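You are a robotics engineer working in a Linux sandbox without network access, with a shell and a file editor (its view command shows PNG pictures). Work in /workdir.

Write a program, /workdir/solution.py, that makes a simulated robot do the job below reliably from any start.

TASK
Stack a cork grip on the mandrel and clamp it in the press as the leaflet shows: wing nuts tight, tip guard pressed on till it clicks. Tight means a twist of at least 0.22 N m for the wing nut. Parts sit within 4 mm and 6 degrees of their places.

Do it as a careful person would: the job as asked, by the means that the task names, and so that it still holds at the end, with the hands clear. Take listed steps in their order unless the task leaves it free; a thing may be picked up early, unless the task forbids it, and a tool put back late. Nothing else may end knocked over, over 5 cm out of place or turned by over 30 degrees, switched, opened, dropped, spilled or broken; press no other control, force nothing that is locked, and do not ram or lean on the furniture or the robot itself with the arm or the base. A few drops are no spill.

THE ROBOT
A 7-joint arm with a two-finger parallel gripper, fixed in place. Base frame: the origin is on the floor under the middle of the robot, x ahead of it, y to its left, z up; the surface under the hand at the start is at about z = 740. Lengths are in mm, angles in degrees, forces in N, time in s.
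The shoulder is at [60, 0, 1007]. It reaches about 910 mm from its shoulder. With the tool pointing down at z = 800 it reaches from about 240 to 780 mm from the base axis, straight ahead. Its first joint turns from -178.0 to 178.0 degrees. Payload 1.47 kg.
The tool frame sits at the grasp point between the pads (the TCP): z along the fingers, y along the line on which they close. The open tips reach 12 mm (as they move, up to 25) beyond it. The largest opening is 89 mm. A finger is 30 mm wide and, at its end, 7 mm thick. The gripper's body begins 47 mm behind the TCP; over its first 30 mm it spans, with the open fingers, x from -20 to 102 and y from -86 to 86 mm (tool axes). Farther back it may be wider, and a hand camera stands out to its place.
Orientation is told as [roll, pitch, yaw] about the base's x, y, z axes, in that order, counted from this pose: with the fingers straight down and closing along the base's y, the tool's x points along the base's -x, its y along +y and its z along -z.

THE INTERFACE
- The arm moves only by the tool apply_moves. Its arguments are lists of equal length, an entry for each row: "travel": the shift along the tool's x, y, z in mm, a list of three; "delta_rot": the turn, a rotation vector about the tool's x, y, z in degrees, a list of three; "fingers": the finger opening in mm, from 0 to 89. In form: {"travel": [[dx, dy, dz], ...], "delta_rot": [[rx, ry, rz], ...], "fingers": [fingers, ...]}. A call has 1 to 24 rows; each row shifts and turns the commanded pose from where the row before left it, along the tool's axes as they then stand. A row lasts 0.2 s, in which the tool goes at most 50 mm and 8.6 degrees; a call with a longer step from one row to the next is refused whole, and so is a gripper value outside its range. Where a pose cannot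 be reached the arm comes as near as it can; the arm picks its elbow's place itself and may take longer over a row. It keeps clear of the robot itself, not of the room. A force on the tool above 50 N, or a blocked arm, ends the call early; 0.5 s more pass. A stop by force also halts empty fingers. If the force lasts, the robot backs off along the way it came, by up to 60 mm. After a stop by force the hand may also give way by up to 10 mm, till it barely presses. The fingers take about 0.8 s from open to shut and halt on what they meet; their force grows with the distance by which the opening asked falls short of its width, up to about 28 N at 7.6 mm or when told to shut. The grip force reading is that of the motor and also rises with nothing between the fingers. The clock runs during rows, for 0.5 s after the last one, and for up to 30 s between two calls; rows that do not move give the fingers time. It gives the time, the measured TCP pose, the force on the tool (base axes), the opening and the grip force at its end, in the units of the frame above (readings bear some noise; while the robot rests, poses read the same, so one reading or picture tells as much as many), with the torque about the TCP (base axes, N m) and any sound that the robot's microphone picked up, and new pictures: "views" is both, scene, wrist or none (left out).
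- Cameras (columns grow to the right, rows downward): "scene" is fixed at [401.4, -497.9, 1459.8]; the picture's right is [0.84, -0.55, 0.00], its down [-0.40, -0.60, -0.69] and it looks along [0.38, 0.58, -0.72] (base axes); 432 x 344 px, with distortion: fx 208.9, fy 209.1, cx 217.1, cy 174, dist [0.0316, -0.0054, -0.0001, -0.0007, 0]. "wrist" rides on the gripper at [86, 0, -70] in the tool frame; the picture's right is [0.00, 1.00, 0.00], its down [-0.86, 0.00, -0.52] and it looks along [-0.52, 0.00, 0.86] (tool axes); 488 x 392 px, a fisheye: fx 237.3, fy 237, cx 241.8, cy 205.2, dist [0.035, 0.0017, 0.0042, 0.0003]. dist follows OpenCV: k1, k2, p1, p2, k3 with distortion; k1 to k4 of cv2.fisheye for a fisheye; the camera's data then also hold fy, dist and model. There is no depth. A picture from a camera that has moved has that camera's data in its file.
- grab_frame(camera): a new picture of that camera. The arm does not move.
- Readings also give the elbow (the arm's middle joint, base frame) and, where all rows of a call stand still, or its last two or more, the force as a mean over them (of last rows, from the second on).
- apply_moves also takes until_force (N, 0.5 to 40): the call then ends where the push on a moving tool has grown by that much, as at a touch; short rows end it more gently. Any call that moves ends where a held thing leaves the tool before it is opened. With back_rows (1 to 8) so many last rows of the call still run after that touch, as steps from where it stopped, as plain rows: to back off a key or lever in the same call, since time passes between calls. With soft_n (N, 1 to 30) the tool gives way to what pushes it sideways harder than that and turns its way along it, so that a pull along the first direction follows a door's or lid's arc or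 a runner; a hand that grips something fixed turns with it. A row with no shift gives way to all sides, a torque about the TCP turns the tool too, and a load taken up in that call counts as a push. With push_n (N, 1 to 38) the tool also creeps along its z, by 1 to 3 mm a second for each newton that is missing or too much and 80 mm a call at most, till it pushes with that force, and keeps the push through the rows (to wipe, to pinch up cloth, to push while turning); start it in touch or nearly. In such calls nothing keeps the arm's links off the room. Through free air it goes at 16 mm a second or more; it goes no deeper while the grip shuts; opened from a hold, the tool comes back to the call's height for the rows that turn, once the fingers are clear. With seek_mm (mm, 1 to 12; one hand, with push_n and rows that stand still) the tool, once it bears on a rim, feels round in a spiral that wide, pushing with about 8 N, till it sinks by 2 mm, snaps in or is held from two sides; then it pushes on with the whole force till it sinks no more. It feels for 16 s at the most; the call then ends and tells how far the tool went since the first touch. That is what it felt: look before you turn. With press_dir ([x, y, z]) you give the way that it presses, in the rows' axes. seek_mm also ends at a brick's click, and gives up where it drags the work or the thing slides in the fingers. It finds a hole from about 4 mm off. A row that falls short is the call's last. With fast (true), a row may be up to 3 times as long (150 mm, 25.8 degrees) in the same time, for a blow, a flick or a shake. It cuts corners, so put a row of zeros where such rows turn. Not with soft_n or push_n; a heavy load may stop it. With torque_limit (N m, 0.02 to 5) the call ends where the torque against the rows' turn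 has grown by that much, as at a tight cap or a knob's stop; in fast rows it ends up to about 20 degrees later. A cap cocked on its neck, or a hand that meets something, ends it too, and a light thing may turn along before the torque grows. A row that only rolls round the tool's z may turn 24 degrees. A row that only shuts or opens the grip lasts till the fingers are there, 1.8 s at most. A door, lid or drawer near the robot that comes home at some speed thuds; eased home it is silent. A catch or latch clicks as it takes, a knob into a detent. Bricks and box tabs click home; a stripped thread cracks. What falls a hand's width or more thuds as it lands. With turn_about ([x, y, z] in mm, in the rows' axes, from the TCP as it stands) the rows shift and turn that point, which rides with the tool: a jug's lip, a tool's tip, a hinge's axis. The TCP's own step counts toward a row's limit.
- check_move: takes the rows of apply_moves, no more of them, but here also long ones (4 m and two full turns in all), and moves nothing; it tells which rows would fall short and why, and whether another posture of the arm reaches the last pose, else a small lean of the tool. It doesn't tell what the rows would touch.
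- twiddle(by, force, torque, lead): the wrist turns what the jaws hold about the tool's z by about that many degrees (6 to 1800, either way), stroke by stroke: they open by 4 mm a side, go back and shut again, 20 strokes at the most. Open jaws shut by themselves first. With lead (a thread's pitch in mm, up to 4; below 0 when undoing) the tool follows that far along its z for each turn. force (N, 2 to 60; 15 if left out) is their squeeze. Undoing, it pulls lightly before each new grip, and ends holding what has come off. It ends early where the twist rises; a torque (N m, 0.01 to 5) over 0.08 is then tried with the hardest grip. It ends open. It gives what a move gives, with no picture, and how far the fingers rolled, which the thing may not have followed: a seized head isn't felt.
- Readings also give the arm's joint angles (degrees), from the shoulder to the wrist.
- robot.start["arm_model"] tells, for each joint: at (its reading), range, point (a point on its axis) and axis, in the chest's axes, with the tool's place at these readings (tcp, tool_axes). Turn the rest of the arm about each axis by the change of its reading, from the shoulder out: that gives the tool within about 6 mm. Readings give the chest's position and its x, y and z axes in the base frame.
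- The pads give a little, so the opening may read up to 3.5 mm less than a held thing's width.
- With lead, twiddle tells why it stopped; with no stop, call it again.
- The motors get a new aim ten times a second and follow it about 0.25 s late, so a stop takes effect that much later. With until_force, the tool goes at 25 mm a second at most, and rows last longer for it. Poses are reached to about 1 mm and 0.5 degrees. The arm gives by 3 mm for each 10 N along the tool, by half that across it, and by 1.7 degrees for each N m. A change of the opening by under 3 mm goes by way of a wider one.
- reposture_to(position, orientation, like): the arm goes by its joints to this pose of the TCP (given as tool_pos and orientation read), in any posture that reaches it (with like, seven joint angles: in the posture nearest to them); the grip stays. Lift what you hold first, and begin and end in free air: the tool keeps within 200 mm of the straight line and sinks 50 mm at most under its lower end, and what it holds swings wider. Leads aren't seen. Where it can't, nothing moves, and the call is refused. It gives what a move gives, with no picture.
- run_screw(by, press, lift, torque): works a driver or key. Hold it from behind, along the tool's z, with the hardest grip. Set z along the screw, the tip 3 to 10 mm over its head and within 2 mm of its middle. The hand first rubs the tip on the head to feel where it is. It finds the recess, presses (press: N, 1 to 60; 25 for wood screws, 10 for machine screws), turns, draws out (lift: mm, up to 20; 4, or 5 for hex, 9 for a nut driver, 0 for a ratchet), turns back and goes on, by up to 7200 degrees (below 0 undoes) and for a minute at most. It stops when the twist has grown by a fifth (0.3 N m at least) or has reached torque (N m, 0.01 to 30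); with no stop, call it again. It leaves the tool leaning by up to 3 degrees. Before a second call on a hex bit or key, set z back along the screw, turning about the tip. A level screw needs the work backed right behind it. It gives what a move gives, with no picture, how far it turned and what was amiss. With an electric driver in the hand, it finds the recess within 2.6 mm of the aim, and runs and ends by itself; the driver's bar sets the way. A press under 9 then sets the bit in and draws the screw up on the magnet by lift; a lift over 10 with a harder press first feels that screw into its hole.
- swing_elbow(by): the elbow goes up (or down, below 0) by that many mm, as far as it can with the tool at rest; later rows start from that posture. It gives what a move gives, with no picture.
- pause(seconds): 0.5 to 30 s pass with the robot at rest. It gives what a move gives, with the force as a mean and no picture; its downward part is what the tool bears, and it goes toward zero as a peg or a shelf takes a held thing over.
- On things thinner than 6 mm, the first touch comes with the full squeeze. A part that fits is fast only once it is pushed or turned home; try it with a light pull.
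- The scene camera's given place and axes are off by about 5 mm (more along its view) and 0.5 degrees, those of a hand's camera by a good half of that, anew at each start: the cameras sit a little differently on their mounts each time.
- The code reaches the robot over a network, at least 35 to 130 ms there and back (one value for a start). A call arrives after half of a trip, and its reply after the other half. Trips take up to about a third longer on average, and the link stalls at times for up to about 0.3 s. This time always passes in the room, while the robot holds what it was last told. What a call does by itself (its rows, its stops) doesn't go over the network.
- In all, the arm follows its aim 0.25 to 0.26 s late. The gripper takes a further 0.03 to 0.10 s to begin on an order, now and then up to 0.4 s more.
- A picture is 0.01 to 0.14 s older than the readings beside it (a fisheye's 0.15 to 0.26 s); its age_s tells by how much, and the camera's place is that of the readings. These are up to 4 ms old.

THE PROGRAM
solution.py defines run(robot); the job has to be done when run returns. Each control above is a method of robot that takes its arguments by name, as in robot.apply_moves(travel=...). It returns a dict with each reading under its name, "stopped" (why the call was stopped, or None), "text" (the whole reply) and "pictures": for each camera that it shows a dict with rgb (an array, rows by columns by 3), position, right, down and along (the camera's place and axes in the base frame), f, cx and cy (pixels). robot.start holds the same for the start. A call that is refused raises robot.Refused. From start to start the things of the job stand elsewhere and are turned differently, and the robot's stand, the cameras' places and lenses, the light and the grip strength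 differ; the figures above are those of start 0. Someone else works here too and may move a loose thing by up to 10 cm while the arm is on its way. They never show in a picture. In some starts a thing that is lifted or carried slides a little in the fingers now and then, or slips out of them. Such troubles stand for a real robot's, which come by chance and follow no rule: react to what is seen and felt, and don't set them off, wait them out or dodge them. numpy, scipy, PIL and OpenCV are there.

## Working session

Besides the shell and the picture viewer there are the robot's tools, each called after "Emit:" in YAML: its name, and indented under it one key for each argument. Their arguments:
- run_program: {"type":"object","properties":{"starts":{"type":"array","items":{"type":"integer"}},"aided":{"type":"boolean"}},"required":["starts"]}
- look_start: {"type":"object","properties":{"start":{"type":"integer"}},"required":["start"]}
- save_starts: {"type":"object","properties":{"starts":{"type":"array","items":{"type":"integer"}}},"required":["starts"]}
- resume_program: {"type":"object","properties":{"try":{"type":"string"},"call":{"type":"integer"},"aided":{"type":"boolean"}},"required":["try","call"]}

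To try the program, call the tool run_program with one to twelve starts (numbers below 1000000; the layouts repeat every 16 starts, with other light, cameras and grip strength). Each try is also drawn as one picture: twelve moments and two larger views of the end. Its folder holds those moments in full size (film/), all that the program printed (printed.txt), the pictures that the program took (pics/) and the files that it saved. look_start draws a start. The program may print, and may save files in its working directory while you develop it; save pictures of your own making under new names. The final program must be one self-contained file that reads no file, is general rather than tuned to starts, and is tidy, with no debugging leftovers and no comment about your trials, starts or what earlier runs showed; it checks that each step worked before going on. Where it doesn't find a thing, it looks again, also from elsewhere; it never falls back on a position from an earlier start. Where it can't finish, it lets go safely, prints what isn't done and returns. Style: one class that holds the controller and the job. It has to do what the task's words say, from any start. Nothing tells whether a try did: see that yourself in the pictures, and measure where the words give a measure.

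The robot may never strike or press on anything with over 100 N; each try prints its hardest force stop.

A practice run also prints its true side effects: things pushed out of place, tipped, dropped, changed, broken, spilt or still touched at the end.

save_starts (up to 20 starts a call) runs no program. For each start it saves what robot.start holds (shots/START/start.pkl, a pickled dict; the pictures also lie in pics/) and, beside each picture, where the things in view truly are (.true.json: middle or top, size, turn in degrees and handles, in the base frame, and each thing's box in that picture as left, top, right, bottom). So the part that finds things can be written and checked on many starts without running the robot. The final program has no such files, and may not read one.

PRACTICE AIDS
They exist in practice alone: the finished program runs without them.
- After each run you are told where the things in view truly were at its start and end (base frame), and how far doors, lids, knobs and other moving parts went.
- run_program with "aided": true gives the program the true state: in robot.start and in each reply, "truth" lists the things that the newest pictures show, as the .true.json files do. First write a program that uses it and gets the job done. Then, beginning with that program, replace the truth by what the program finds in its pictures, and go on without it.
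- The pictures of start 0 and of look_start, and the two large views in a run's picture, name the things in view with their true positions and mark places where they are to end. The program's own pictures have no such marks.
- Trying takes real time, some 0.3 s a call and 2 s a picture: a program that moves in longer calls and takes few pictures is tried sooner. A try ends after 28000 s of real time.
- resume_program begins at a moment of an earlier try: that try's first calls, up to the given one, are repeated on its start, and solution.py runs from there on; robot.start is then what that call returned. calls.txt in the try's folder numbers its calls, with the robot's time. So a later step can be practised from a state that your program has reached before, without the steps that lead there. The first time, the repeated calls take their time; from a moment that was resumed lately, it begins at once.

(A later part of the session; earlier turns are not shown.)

```bash
cd /workdir; cat build.sh; wc -l src/*; cat src/a_head.py
```

```text
#!/bin/bash
cd /workdir; cat src/a_head.py src/b_vision.py src/c_plan.py src/d_job.py > solution.py
[ "$1" = final ] || cat src/e_debug.py >> solution.py
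python3 -m py_compile solution.py && wc -l solution.py; rm -rf __pycache__
  106 src/a_head.py
  343 src/b_vision.py
  145 src/c_plan.py
  531 src/d_job.py
   66 src/e_debug.py
 1191 total
"""Stack a cork grip on its mandrel, clamp it in the press and cap the tip.

Lengths are in mm, angles in degrees. A hand pose is [x, y, z, heading, tilt, roll]:
the camera side of the hand faces the heading, and a positive tilt swings the
fingertips towards it. A part's pose is the middle of its foot and a rotation.
"""
from types import SimpleNamespace as Record

import cv2
import numpy as np
from scipy import ndimage
from scipy.optimize import least_squares
from scipy.spatial.transform import Rotation

# The parts, and the order of the rings on the leaflet from the bottom up.
TABLE = 740.0
STACK = ["black", "red", "plain", "plain", "long", "green", "long", "plain", "red", "black"]
ORDER = ["mandrel", *STACK, "bar", "nut", "nut", "guard"]
HEIGHT = dict(black=12.7, red=12.7, green=12.7, plain=12.7, long=25.4, bar=15.0, nut=20.0, guard=18.0)
WIDTH = dict.fromkeys(STACK, 31.5) | dict(bar=40.0, nut=16.0, guard=16.0, mandrel=6.0)
BASE_TOP = TABLE + 25.0
POST_TOP = TABLE + 201.5
POST_SPACING = 60.0
HOLDER_HEIGHT = 30.0
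MANDREL_LENGTH = 212.0
MANDREL_TOP = TABLE + 215.0
HUB_HEIGHT = 10.0
PITCH = 1.25
TIGHT = 0.36  # N m, with a margin over the 0.22 asked

# Log colours against the mat: lightness, red over green, green over blue.
COLOUR = dict(black=(-0.5, 0.2, 0.21), red=(-0.2, 1.03, 0.32), green=(-0.12, -0.35, 0.63),
              plain=(0.5, 0.27, 0.48))

# The robot.
SHOULDER = np.array([60.0, 0.0, 1007.0])
UPPER_ARM, FOREARM = 297.6, 351.2
CAMERA_AT = np.array([86.15, 0.0, -69.65])
CAMERA_AXES = Rotation.from_euler("xyz", [0.06, 31.13, -89.97], degrees=True).as_matrix()
TRAVEL_Z = TABLE + 270.0
LOOK_HEIGHT = 70.0

# The overhead map of the bench.
CELL = 2.0
GRID = np.dstack(np.meshgrid(np.arange(190, 1010, CELL), np.arange(-660, 660, CELL), indexing="ij"))
UP = np.array([0.0, 0.0, 1.0])


# ---------------------------------------------------------------- geometry

def norm(v):
    return np.linalg.norm(v, axis=-1)


def wrap(angle, period=360.0):
    return (angle + period / 2) % period - period / 2


def turn(vector):
    return Rotation.from_rotvec(vector, degrees=True).as_matrix()


def level(angle):
    """The level unit vector at this angle."""
    angle = np.radians(angle)
    return np.stack([np.cos(angle), np.sin(angle), 0 * angle], -1)


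def bearing(v):
    return np.degrees(np.arctan2(v[..., 1], v[..., 0]))


def hand_axes(pose):
    angles = np.asarray(pose, float)[..., 3:] * [1, -1, 1]
    return Rotation.from_euler("ZYX", angles, degrees=True).as_matrix() * [1, -1, -1]


def hand_angles(axes, heading):
    """Heading, tilt and roll of these tool axes, the heading counted near the given one."""
    angles = Rotation.from_matrix(axes * [1, -1, -1]).as_euler("ZYX", degrees=True) * [1, -1, 1]
    angles[0] = heading + wrap(angles[0] - heading)
    return angles


def fingertip(gap):
    """How far the fingertips stand beyond the TCP at this opening."""
    return np.sqrt(55 ** 2 - (gap / 2 - 8.2) ** 2) - 30


def hand_boxes(gap):
    """The hand as boxes in tool axes (low and high corner): four of the body, then the fingers."""
    half, tip = gap / 2, fingertip(gap)
    boxes = [[(-31, -51, -160), (31, 51, -47)], [(-55, -17, -122), (-30, 17, -82)],
             [(72, -22, -100), (105, 22, -65)], [(30, -16, -150), (90, 16, -90)]]
    for x, inner, outer, back, front in [(15, half, half + 7.5, tip - 14, tip),
                                         (15, half, half + 15, tip - 42, tip - 14),
                                         (16, half + 5, half + 27, tip - 55, tip - 33),
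                                         (16, half + 12, min(86, half + 46), -75, tip - 50)]:
        boxes += [[(-x, inner, back), (x, outer, front)], [(-x, -outer, back), (x, -inner, front)]]
    return np.array(boxes, float)


def lattice(low, high, counts):
    sides = [np.linspace(*side) for side in zip(low, high, counts)]
    return np.stack(np.meshgrid(*sides, indexing="ij"), -1).reshape(-1, len(sides))
```

```bash
cd /workdir; sed -n 1,420p src/d_job.py
```

```text
# ---------------------------------------------------------------- the job

class CorkGripJob:
    """Drives the arm through the leaflet's steps. A step that goes wrong raises RuntimeError and is tried again."""

    def __init__(self, robot):
        self.robot = robot
        self.opening = 89.0
        self.mount = None
        self.held = None
        self.heard = ""
        self.fixed, self.parts, self.others = {}, [], np.empty((0, 3))
        self.surveys = 0
        self.placed = 0
        self.nuts = []
        self.read(robot.start)
        self.aim = self.pose

    # ---- moving

    def read(self, reply):
        self.reply = reply
        axes = Rotation.from_euler("xyz", reply["orientation"], degrees=True).as_matrix() * [-1, 1, -1]
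        position = np.array(reply["tool_pos"], float)
        self.pose = np.r_[position, hand_angles(axes, bearing(position) - reply["joint angles"][6])]
        self.heard += str(reply.get("heard", ""))

    def send(self, rows, goal, trust=0.3, views="none", **limits):
        """Run rows of (shift, turn) towards the goal; True if a limit ended them early.

        `trust` is how far the measured pose corrects the idea of where the arm was sent.
        """
        for first in range(0, len(rows), 24):
            part = np.array(rows[first:first + 24], float)
            self.read(self.robot.apply_moves(travel=part[:, :3].tolist(), delta_rot=part[:, 3:].tolist(),
                                             fingers=[float(self.opening)] * len(part),
                                             views=views if first + 24 >= len(rows) else "none", **limits))
            short = any("out of reach" in key for key in self.reply)
            if short or self.reply["stopped"]:
                trust = 1
                break
        self.aim = goal + trust * (self.pose - goal)
        if self.held and self.reply["finger_gap"] < 0.6 * self.held.width:
            kind, self.held = self.held.kind, None
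            raise RuntimeError(f"the {kind} left the fingers")
        if short and norm((self.pose - goal)[:3]) > 3:
            raise RuntimeError("a pose was out of reach")
        if self.reply["stopped"] and not limits:
            raise RuntimeError(f"a move was {self.reply['stopped']}")
        return bool(self.reply["stopped"])

    def move(self, *poses, step=45.0, rest=0, **options):
        """Go through these poses in straight lines."""
        path = [self.aim]
        for pose in poses:
            change = pose - path[-1]
            count = int(np.ceil(max(norm(change[:3]) / step, norm(change[3:]) / 7.5, 1)))
            path += list(np.linspace(path[-1], pose, count + 1)[1:])
        path = np.array(path + [path[-1]] * rest)
        axes = Rotation.from_matrix(hand_axes(path))
        rows = np.hstack([axes[:-1].inv().apply(np.diff(path[:, :3], axis=0)),
                          (axes[:-1].inv() * axes[1:]).as_rotvec(degrees=True)])
        far = norm(path[:, :3] - path[0, :3]).max() > 100
        return self.send(rows.round(4), path[-1], trust=0.8 if far else 0.3, **options)

    def spin(self, angle, step=22.5, advance=0.0, **limits):
        """Roll the upright hand clockwise, sinking by `advance`."""
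        count = int(np.ceil(abs(angle) / step))
        rows = [[0, 0, advance / count, 0, 0, angle / count]] * count
        return self.send(rows, self.aim - [0, 0, advance, angle, 0, 0], **limits)

    def fingers(self, opening):
        if opening != self.opening:
            self.opening = opening
            self.send([np.zeros(6)], self.aim, trust=0)
        return self.reply["finger_gap"]

    def travel(self, *poses, opening=None, **options):
        """Rise clear of the press, then go through these poses."""
        if self.aim[2] < TRAVEL_Z - 25:
            self.move(*([lifted(self.aim, 60)] if self.aim[2] < TABLE + 80 else []), aloft(self.aim))
        if opening is not None:
            self.opening = opening
        self.move(*poses, **options)

    def look(self, *poses, **options):
        self.move(*(poses or [self.aim]), rest=2, views="wrist", **options)
        return make_view(self.reply, np.zeros(6) if self.mount is None else self.mount)

    # ---- finding things

    def survey(self):
        """Look over the whole mat, each time from other places, and list what lies on it."""
        swing = (0, 9, -9)[self.surveys % 3]
        self.surveys += 1
        poses = [np.r_[radius * level(angle + swing)[:2], TABLE + 290, angle + swing, tilt, 0] for radius, angle, tilt in
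                 ((430, 0, 15), (430, -38, 15), (690, -28, 24), (720, 0, 26), (690, 28, 24), (430, 38, 15))]
        poses += [np.array([x, y + 3 * swing, TABLE + 260, heading, tilt, 0.0]) for x, y, heading, tilt in
                  ((560, 130, 100, 10), (600, 0, 0, 0), (560, -130, -100, 10))]
        self.travel(poses[0], opening=89)
        views = [self.look(pose) for pose in poses]
        if self.mount is None:
            holes, heights = holes_of(read_map(views, {})[0])
            if len(holes) < 4:
                raise RuntimeError("too few parts are in sight")
            self.mount, _ = calibrate(views, holes, heights)
        parts, self.others = read_map(views, self.fixed)
        for part in parts:
            if part.kind not in self.fixed:
                sharpen(part, views)
        parts = [part for part in parts if part.strength > 0.42]
        self.fixed = {part.kind: part for part in parts if part.kind in ("press", "holder")}
        self.parts = [part for part in parts if part.kind not in self.fixed]
        if len(self.fixed) < 2:
            raise RuntimeError("the press or the mandrel's holder is not in sight")

    def missing(self, kind):
        """Whether fewer parts of this kind lie on the mat than are still needed."""
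        return sum(part.kind == kind for part in self.parts) < ORDER[self.placed:].count(kind)

    def obstacles(self, but=None):
        things = [part for part in self.parts if part is not but] + [self.fixed["holder"]]
        if not self.placed:
            things.append(Record(kind="mandrel", place=self.fixed["holder"].place, axes=np.eye(3)))
        return np.vstack([self.others, assembly(self.fixed["press"], self.placed), *map(surface, things)])

    def on_press(self, height, along=0.0):
        """The point at this height over the press's middle, or that far along towards a post."""
        press = self.fixed["press"]
        return np.r_[(press.place + along * press.axes[:, 0])[:2], height]

    def press_heading(self):
        """The heading square to the press that points away from the robot."""
        return wrap(bearing(self.fixed["press"].axes[:, 1]), 180)

    def stack_top(self):
        return BASE_TOP + sum(HEIGHT[kind] for kind in ORDER[:self.placed] if kind in STACK or kind == "bar")

    def looks_at(self, point):
        """Slanting views of a point on the press, from one side after another."""
        for swing in (0, 35):
            heading, beyond = self.press_heading() + swing, 20 + 0.3 * (POST_TOP - point[2])
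            pose = aloft(np.r_[point[:2] + beyond * level(heading)[:2], TRAVEL_Z + 10, heading, 0, 0])
            yield self.look(*([aloft(self.aim)] if self.aim[2] < TRAVEL_Z - 25 else []), pose)

    def tip_pose(self, heading):
        """A pose from which the camera sees the mandrel's tip past whatever the hand holds."""
        if not self.held:
            return np.r_[self.on_press(MANDREL_TOP + 65) - 20 * level(heading), heading, 0, 0]
        back = 20 + 0.4 * abs(self.held.lean[0])
        return self.carrying(self.on_press(MANDREL_TOP + 38) - back * level(heading), heading)

    # ---- handling parts

    def pick(self, kind):
        """Take up the easiest part of this kind, level and squarely between the fingers."""
        for _ in range(2):
            grasps = [plan_grasp(part, self.obstacles(but=part)) for part in self.parts if part.kind == kind]
            if not any(grasps):
                raise RuntimeError(f"no {kind} part is {'within reach' if grasps else 'in sight'}")
            grasp = min(filter(None, grasps), key=lambda grasp: grasp.cost)
            self.take(grasp)
            if not grasp.pose[5]:
                return
            self.put_down()
        raise RuntimeError(f"the {kind} cannot be gripped squarely")

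    def take(self, grasp):
        part = grasp.part
        self.travel(aloft(grasp.pose), opening=grasp.opening)
        view = self.look(lifted(grasp.pose, LOOK_HEIGHT))
        seen, yaw = part.place, bearing(part.axes[:, 0])
        part.place, part.axes, strength = fit([view], part.kind, part.place, part.axes,
                                              [11, 11, 0, 0, 0, dict(nut=15, bar=3).get(part.kind, 0)])
        if strength < 0.55 or norm(part.place - seen) > 6:
            raise RuntimeError(f"the {part.kind} part is no longer where it was")
        pose = grasp_pose(part, grasp.pose[3:] + [wrap(bearing(part.axes[:, 0]) - yaw), 0, 0], grasp.width)
        self.move(lifted(pose, 28))
        if self.move(pose, step=5, until_force=6) and self.pose[2] > pose[2] + 2.5:
            raise RuntimeError(f"the fingers met something over the {part.kind} part")
        if norm((self.pose - pose)[:3]) > 1.2:
            self.move(pose)
        gap = self.fingers(0)
        if not -3.5 < gap - grasp.width < 3:
            self.fingers(grasp.opening)
            raise RuntimeError(f"the fingers closed to {gap:.0f} mm at the {part.kind} part")
        self.parts = [other for other in self.parts if other is not part]
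        self.hold(part.kind, part.place, grasp.width, wrap(bearing(part.axes[:, 0]) - self.pose[3], 180))
        self.move(lifted(pose, LOOK_HEIGHT), aloft(pose))

    def hold(self, kind, foot, width, yaw=0.0):
        """Note how the upright part with its foot here lies in the closed fingers."""
        tool = hand_axes(self.pose)
        offset = (foot - self.pose[:3]) @ tool
        if abs(self.pose[5]) < 2:
            offset[1] = 0
        self.held = Record(kind=kind, width=width, offset=offset, lean=self.pose[4:] * [1, abs(self.pose[5]) >= 2],
                           yaw=yaw if kind == "nut" else 0.0, height_known=kind == "mandrel")

    def carrying(self, foot, heading):
        """The hand pose that holds the part upright with its foot here."""
        pose = np.r_[foot, heading, self.held.lean]
        pose[:3] -= hand_axes(pose) @ self.held.offset
        return pose

    def foot(self):
        return self.pose[:3] + hand_axes(self.pose) @ self.held.offset

    def check_hold(self, pose):
        """Go to this pose, see whether the part has slid in the fingers, and return the view.

        One picture cannot tell a slide along the fingers from one across them, so the first is
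        assumed until a touch has told the part's height.
        """
        view, held = self.look(pose), self.held
        axes, frame = turn((self.pose[3] + held.yaw) * UP), turn(self.pose[3] * UP)

        def slide(span, along):
            place = fit([view], held.kind, self.foot(), axes, [*span, 0, 0, 0], along, held=True)[0]
            return (place - self.foot()) @ view.tool

        doubt = dict(nut=2.5, mandrel=2.0).get(held.kind, 1.2)
        shift = slide([10, 1.5, 0], frame) if held.height_known else slide([0, 1.5, 10], view.tool)
        if norm(shift[::2]) < doubt:
            shift = slide([1.5, 1.5, 0], frame) if held.kind in STACK else np.zeros(3)
        held.offset = held.offset + shift * [1, held.kind == "mandrel", 1]
        if held.kind in STACK:
            # The fingers centre a ring, so if it shows to one side, it is the camera that sits off.
            self.mount[1] -= 0.6 * np.clip(shift[1], -1, 1)
            set_mount(view, self.mount)
        return view

    def free_spot(self, kind):
        """A place in easy reach with room all round, as near the hand as may be."""
        points = self.obstacles()[::3, :2]
        spots = lattice((330, -400), (560, 400), (12, 41))
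        spots = spots[(norm(spots) > 390) & (norm(spots) < 600)]
        room = np.array([norm(points - spot).min() for spot in spots]) - (70 if kind == "bar" else 0)
        return np.r_[spots[np.argmax(np.minimum(room, 75) - 0.02 * norm(spots - self.pose[:2]))], TABLE]

    def put_down(self):
        """Stand the held part on a free place of the mat, or the mandrel in its holder."""
        if self.held.kind == "mandrel":
            self.move_mandrel(self.on_press(TABLE), self.fixed["holder"].place + HOLDER_HEIGHT * UP)
            return
        spot = self.free_spot(self.held.kind)
        pose = self.carrying(spot, bearing(spot))
        self.travel(aloft(pose), lifted(pose, 22))
        self.move(lifted(pose, -12), step=3, until_force=4)
        part = Record(kind=self.held.kind, place=np.r_[self.foot()[:2], TABLE],
                      axes=turn((self.pose[3] + self.held.yaw) * UP))
        self.release()
        self.parts.append(part)

    def release(self, spare=11):
        width, self.held = self.held.width, None
        self.fingers(width + spare)

    def touch_down(self, point, heading, depth, force=3.0, lift=0):
        """Lower the held part's foot onto this point until it meets something, by `depth` past it at most."""
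        hover = self.foot()[2] + lift if lift else point[2] + 7
        self.move(*([lifted(self.aim, lift)] if lift else []), self.carrying(np.r_[point[:2], hover], heading))
        self.move(self.carrying(point - depth * UP, heading), step=1.5, until_force=force)
        return self.foot()

    def note_height(self, felt, true):
        """Correct the idea of the hold from a touch: the foot was at the true height, not at the one reckoned."""
        self.held.offset = self.held.offset + np.clip(true - felt, -10, 10) * UP @ hand_axes(self.pose)
        self.held.height_known = True

    def feel_in(self, mouth, heading, sink, tries, force=3.0):
        """Lower the held part at `mouth` until its foot is `sink` below it, always at the likeliest untried spot."""
        spots = lattice((-5, -5), (5, 5), (41, 41))
        belief = np.exp(-norm(spots) ** 2 / 1.6) + 0.05 * np.exp(-norm(spots) ** 2 / 14)
        heights = []
        for _ in range(tries):
            chance = ndimage.gaussian_filter(belief.reshape(41, 41), 3)
            foot = self.touch_down(mouth + [*spots[chance.argmax()], 0], heading, sink + 3, force, 3.5 * bool(heights))
            if foot[2] < mouth[2] - sink:
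                return True
            belief *= 1 - 0.9 * np.exp(-norm(mouth[:2] + spots - foot[:2]) ** 4)
            heights.append(foot[2])
        self.note_height(max(heights), mouth[2])
        self.move(lifted(self.aim, 14))
        return False

    # ---- the steps

    def find_parts(self):
        for _ in range(3):
            self.survey()
            if not any(map(self.missing, ORDER[1:])):
                break
        self.nuts = [Record(place=self.on_press(POST_TOP, x), yaw=0.0) for x in (POST_SPACING, -POST_SPACING)]

    def fetch_awkward_parts(self):
        """Bring forward the parts that the growing stack would bar the arm from."""
        for part in list(self.parts):
            last = max(index for index, kind in enumerate(ORDER) if kind == part.kind)
            later = plan_grasp(part, np.vstack([self.others, surface(self.fixed["holder"]),
                                                assembly(self.fixed["press"], last)]))
            if not later or later.cost > 30:
                now = plan_grasp(part, self.obstacles(but=part))
                if now and (not later or later.cost > now.cost + 30):
                    self.take(now)
                    self.put_down()

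    def stand_mandrel(self):
        holder = self.fixed["holder"].place
        pose = np.r_[holder[:2], MANDREL_TOP - 10, bearing(holder), 20, 0]
        pose[:3] -= 8 * hand_axes(pose)[:, 2]
        self.travel(lifted(pose, 60), opening=40)
        if self.move(pose, step=5, until_force=5):
            raise RuntimeError("the fingers met the mandrel's top")
        self.move(pose)
        if abs(self.fingers(0) - WIDTH["mandrel"]) > 2.5:
            self.fingers(40)
            raise RuntimeError("the mandrel is not in its holder")
        self.hold("mandrel", holder + 5 * UP, WIDTH["mandrel"])
        self.move_mandrel(holder, self.on_press(BASE_TOP))

    def move_mandrel(self, start, mouth):
        """Carry the mandrel low over the mat, pass between the posts, and stand it in the hole at `mouth`."""
        heading, out, middle = self.aim[3], level(self.press_heading()), self.on_press(TABLE)
        beside = middle + 50 * out * np.sign((self.fixed["holder"].place - middle) @ out)
        self.move(lifted(self.aim, max(TABLE + 35 - self.foot()[2], 1)), step=8)
        self.move(*[self.carrying(np.r_[point[:2], TABLE + 55], heading) for point in (start, beside, mouth)], step=30)
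        for tries in (4, 6, 9, 12):
            self.check_hold(self.carrying(mouth + 10 * UP + 18 * level(heading + 90), heading))
            if self.feel_in(mouth, heading, 10, tries, force=2.0):
                self.move(lifted(self.aim, -20), step=1.5, until_force=5)
                self.release(34)
                return
        raise RuntimeError("the mandrel does not go into the hole")

    def mandrel_stands(self):
        self.travel(aloft(self.aim))
        views = (self.look(self.tip_pose(self.press_heading() + swing)) for swing in (0, 35))
        return any(find_tip(view, self.on_press(MANDREL_TOP)) is not None for view in views)

    def thread_on_tip(self, heading, sink):
        """Bring the held part over the mandrel and feel it on."""
        middle = self.on_press(MANDREL_TOP)
        self.travel(aloft(self.tip_pose(heading)))
        for tries, swing in ((3, 0), (5, 15), (8, -15), (12, 0)):
            if self.held.kind == "bar":
                # The bar hides the tip, but by now the rings hold the mandrel upright.
                self.check_hold(self.tip_pose(heading))
                tip = middle
            else:
                tip = find_tip(self.check_hold(self.tip_pose(heading + swing)), middle)
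            if tip is not None and self.feel_in(tip, heading, sink, tries):
                return
        raise RuntimeError(f"the {self.held.kind} part does not go on the mandrel")

    def add_ring(self):
        self.pick(ORDER[self.placed])
        heading = self.press_heading()
        self.thread_on_tip(heading, 9)
        self.move(self.carrying(self.on_press(max(self.stack_top() + 1, MANDREL_TOP - 46)), heading), step=5, until_force=5)
        self.release()

    def part_sits(self):
        """Whether the ring or bar whose turn it is shows better on the stack than the face it should cover."""
        kind, seat = ORDER[self.placed], self.on_press(self.stack_top())
        axes, span = self.fixed["press"].axes, [0.7, 1.2, 1.5, 0, 0, 0]
        shape, place = ("bar", seat) if kind == "bar" else ("top", seat + HEIGHT[kind] * UP)
        return any(fit([view], shape, place, axes, span)[2] > fit([view], "top", seat, axes, span)[2]
                   for view in self.looks_at(seat))

    def add_bar(self):
        self.pick("bar")
        heading = self.press_heading() + 90 * (1 if self.pose[3] > self.press_heading() else -1)
        self.thread_on_tip(heading, 7)
        for twist in (0, 0, 1.2, -1.2, 0):
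            posts = self.on_press(POST_TOP)
            if self.touch_down(posts, heading + twist, 12, force=4.0, lift=1.0)[2] < POST_TOP - 9:
                self.move(self.carrying(self.on_press(self.stack_top() - 9), heading + twist), step=3, until_force=5)
                self.release()
                return
            self.move(lifted(self.aim, 2))
        raise RuntimeError("the bar does not go over the posts")

    def next_nut(self):
        return self.nuts[self.placed - ORDER.index("nut")]

    def add_nut(self, nut=None):
        """Set a nut on its post; it has found the thread when it sits lower than on the post's rim."""
        nut = nut or self.next_nut()
        self.pick("nut")
        heading, post = self.press_heading(), np.r_[nut.place[:2], POST_TOP]
        self.travel(aloft(self.carrying(post, heading)))
        for tries in (5, 8, 12):
            self.check_hold(self.carrying(post + 25 * UP, heading))
            rim = self.touch_down(post - 5 * level(heading), heading, 12)
            self.note_height(rim[2], POST_TOP)
            self.move(lifted(self.aim, 5))
            if abs(rim[2] - POST_TOP) < 2 and self.feel_in(post, heading, 1.15, tries):
                nut.place, nut.yaw = post - 1.8 * UP, self.pose[3] + self.held.yaw
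                self.release(30 if self.held.width < 20 else 8)
                return
        raise RuntimeError("the nut does not go on its post")

    def nut_sits(self, nut=None):
        nut = nut or self.next_nut()
        for view in self.looks_at(nut.place):
            _, axes, strength = fit([view], "nut", nut.place, turn(nut.yaw * UP), [1, 1, 2, 0, 0, 75])
            if strength > 0.58:
                nut.yaw = bearing(axes[:, 0])
                return True
        return False

    def grip_wings(self, nut):
        """Shut the fingers on the nut's wings with the wrist wound back; returns how far it can turn from there."""
        end = bearing(nut.place) - 85
        heading = end + 15 + (nut.yaw - end - 15) % 180
        pose = np.r_[nut.place + 35.3 * UP, heading, 0, 0]
        self.fingers(46)
        if norm((self.aim - pose)[:3]) > 5:
```

```bash
cd /workdir; sed -n 420,900p src/d_job.py; cat src/e_debug.py
```

```text
        if norm((self.aim - pose)[:3]) > 5:
            self.move(lifted(self.aim, max(1, pose[2] + 25 - self.aim[2])), lifted(pose, 25), pose)
        else:
            self.spin(self.aim[3] - heading)
        if norm((self.pose - pose)[:3]) > 1 or norm((self.pose - pose)[3:]) > 1:
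            self.move(pose)
        if not 1.5 < self.fingers(0) < 13:
            raise RuntimeError("the fingers did not close on a nut's wings")
        return heading - end

    def screw_down(self, nut, height, pace=9.0):
        """Turn a nut down to this height, stroke by stroke; True if it got tight on the bar before that."""
        for _ in range(30):
            if nut.place[2] < height + 0.05:
                return False
            step = 22.5 if nut.place[2] > self.stack_top() + 1 else pace
            angle = min(self.grip_wings(nut), (nut.place[2] - height) * 360 / PITCH, 24 * step)
            before, twist = self.pose[3], self.reply["torque"][2]
            self.spin(angle, step, angle * PITCH / 360, torque_limit=max(TIGHT - twist, 0.1))
            nut.place, nut.yaw = nut.place - (before - self.pose[3]) * PITCH / 360 * UP, self.pose[3]
            if "torque" in (self.reply["stopped"] or "") and nut.place[2] < self.stack_top() + 2.5:
                return True
        raise RuntimeError("a nut binds on its post")

    def clamp(self):
        """Run one nut down close to the bar, then tighten the two in turn until neither gives any more."""
        for nut in self.nuts:
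            if not self.nut_sits(nut):
                self.add_nut(nut)
        self.screw_down(self.nuts[0], self.stack_top() + 1.4)
        firm = 0
        for count in range(10):
            nut = self.nuts[1 - count % 2]
            height = nut.place[2]
            if not self.screw_down(nut, min(height, self.stack_top()) - 4, 9.0 if count < 2 else 4.0):
                raise RuntimeError("a nut turns without getting tight")
            firm = firm + 1 if (height - nut.place[2]) * 360 / PITCH < 12 else 0
            if firm == 2:
                self.fingers(46)
                return
        raise RuntimeError("the nuts do not stay tight")

    def add_guard(self):
        self.pick("guard")
        self.heard = ""
        self.thread_on_tip(self.press_heading(), 6)
        for force in (15, 22):
            self.move(lifted(self.aim, -14), step=1, until_force=force)
            if "snap" in self.heard:
                break
        self.release(16)

    def guard_sits(self):
        seat = self.on_press(MANDREL_TOP - 12)
        for view in self.looks_at(seat):
            place, _, strength = fit([view], "guard", seat, np.eye(3), [0.6, 1.2, 10, 0, 0, 0])
            if strength > 0.5 and abs(place[2] - seat[2]) < 3:
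                return "snap" in self.heard
        return False

    # ---- the whole job

    def attempt(self, name, action, check=None):
        """Do a step until it has worked, looking over the mat anew after each failure."""
        for count in range(7):
            try:
                if count:
                    self.let_go()
                    self.survey()
                    if check and self.missing(name) and check():
                        return
                action()
                if not check or check():
                    return
                print(f"{name}: it is not seen in its place")
            except RuntimeError as trouble:
                print(f"{name}: {trouble}")
        raise RuntimeError(f"{name} failed")

    def let_go(self):
        if self.held:
            self.put_down()
        self.fingers(max(self.opening, 40))
        self.travel(aloft(self.aim))

    def get_ready(self):
        self.read(self.robot.reposture_to(position=[450.0, 0.0, TABLE + 360], orientation=[0.0, 0.0, 180.0],
                                          like=[0, -10, 0, 100, 0, 90, 0]))
        self.aim = self.pose

    def run(self):
        steps = dict(mandrel=(self.stand_mandrel, self.mandrel_stands), bar=(self.add_bar, self.part_sits),
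                     nut=(self.add_nut, self.nut_sits), guard=(self.add_guard, self.guard_sits))
        try:
            if not self.placed:
                self.get_ready()
                self.attempt("finding the parts", self.find_parts)
                self.attempt("fetching parts", self.fetch_awkward_parts)
            for kind in ORDER[self.placed:]:
                if kind == "guard":
                    self.attempt("tightening", self.clamp)
                self.attempt(kind, *steps.get(kind, (self.add_ring, self.part_sits)))
                self.placed += 1
            print("Done: the grip is stacked and clamped, and the tip guard is on.")
        except (RuntimeError, self.robot.Refused) as trouble:
            print(f"Stopped ({trouble}). Not done: {', '.join(ORDER[self.placed:])}.")
        self.let_go()
        self.travel(np.array([450, 0, TABLE + 340, 0, 0, 0.0]), opening=89)


def run(robot):
    CorkGripJob(robot).run()


# ======== debug wrapper (development only)
import pickle, time, sys, traceback
np.set_printoptions(precision=1, suppress=True, linewidth=200)
RESUME = None; PROBE = True
LOG = open("log.txt", "w", buffering=1); JOB = []; FITS = []; T0 = time.time()
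def log(*a): print(f"{JOB[0].reply['t']:7.1f}" if JOB else "", *a, file=LOG)
NAME = {'steel mandrel': 'mandrel', 'press bar': 'bar', 'wing nut': 'nut', 'tip guard': 'guard', 'cork grip leaflet': 'leaflet'}
def true_near(kind, p):
    T = [o for o in JOB[0].reply.get('truth', []) if NAME.get(o['name'], o['name'].split()[0]) == {'tip': 'mandrel'}.get(kind, kind)]
    if not T: return None
    o = min(T, key=lambda o: norm(np.array(o['centre']) - p)); return (o['centre'], o['foot_top_z'], o['yaw'], o['tilt'])
_fit = fit
def fit(views, kind, place, axes, span, frame=np.eye(3), held=False):
    r = _fit(views, kind, place, axes, span, frame, held); who = sys._getframe(1).f_code.co_name
    if len(views) == 1 and who not in ('sharpen', '<dictcomp>'):
        rv = Rotation.from_matrix(r[1] @ axes.T).as_rotvec(degrees=True) @ frame; tr = true_near(kind, r[0])
        log('  fit', who, kind, r[0], 'd', (r[0] - place) @ frame, rv, 's %.2f' % r[2], 'true', tr)
        FITS.append(dict(who=who, kind=kind, place=place, axes=axes, span=span, frame=frame, held=held, out=r, true=tr, placed=JOB[0].placed, mount=JOB[0].mount.copy(),
                         reply={k: v for k, v in JOB[0].reply.items() if k != 'text'}))
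        pickle.dump(FITS[-1], open(f"fit{len(FITS):03d}.pkl", "wb"))
    return r
_tip = find_tip
def find_tip(view, point):
    r = _tip(view, point); log('  tip', r, 'true', true_near('tip', point))
    FITS.append(dict(who='tip', kind='tip', place=point, out=r, placed=JOB[0].placed, mount=JOB[0].mount.copy(), reply={k: v for k, v in JOB[0].reply.items() if k != 'text'}))
    pickle.dump(FITS[-1], open(f"fit{len(FITS):03d}.pkl", "wb")); return r
CALLS = [-1]
_read = CorkGripJob.read
def read(self, reply):
    CALLS[0] += 1; _read(self, reply)
    if time.time() - T0 > 2700: raise KeyError('watchdog')
CorkGripJob.read = read
_send = CorkGripJob.send
def send(self, rows, goal, **k):
    who = [f.name for f in traceback.extract_stack()[:-1] if f.name not in ('move', 'travel', 'look', 'spin', 'fingers', 'wrapped', '<listcomp>')][-1]
    try: return _send(self, rows, goal, **k)
    finally:
        r = self.reply; extra = [str(v)[:60] for key, v in r.items() if key == 'heard' or 'reach' in key]
        log('     ', who, len(rows), self.pose, 'err', (self.pose - goal), 'F', r['force'], 'Tz', r['torque'][2], 'gap', r['finger_gap'], 'foot' if self.held else '', self.foot() if self.held else '', (r['stopped'] or '')[:70], *extra)
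CorkGripJob.send = send
def trace(name):
    f = getattr(CorkGripJob, name)
    def wrapped(self, *a, **k):
        log('>', name, *[(x.part.kind, x.pose, x.width, x.opening, round(x.room, 1)) if hasattr(x, 'part') else x for x in a if not callable(x)], 'real', round(time.time() - T0))
        if name == 'attempt': pickle.dump({k: v for k, v in self.__dict__.items() if k not in ('robot', 'reply')}, open(f'state_{self.placed}_{CALLS[0]}.pkl', 'wb'))
        try: r = f(self, *a, **k)
        except RuntimeError as e: log('! ', name, e); raise
        if name == 'survey': log('parts', self.mount, ' '.join('%s %.0f %.0f %.2f;' % (p.kind, *p.place[:2], p.strength) for p in [*self.parts, *self.fixed.values()]))
        if r is not None: log('<', name, r)
        return r
    setattr(CorkGripJob, name, wrapped)
for _n in ('attempt', 'survey', 'take', 'put_down', 'feel_in', 'screw_down', 'let_go', 'part_sits', 'nut_sits', 'guard_sits'): trace(_n)
def run(robot):
    JOB.append(CorkGripJob(robot))
    if RESUME: JOB[0].__dict__.update(pickle.loads(RESUME))
    JOB[0].run()
    if PROBE and JOB[0].placed == len(ORDER):
        j = JOB[0]
        for nut in j.nuts:
            j.grip_wings(nut); out = [j.reply['torque'][2]]
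            for _ in range(3): j.spin(2.5, 2.5); out.append(j.reply['torque'][2])
            print('probe', nut.place[2].round(2), out)
        j.fingers(46); j.travel(aloft(j.aim))
    pass; print('real', round(time.time() - T0))
```

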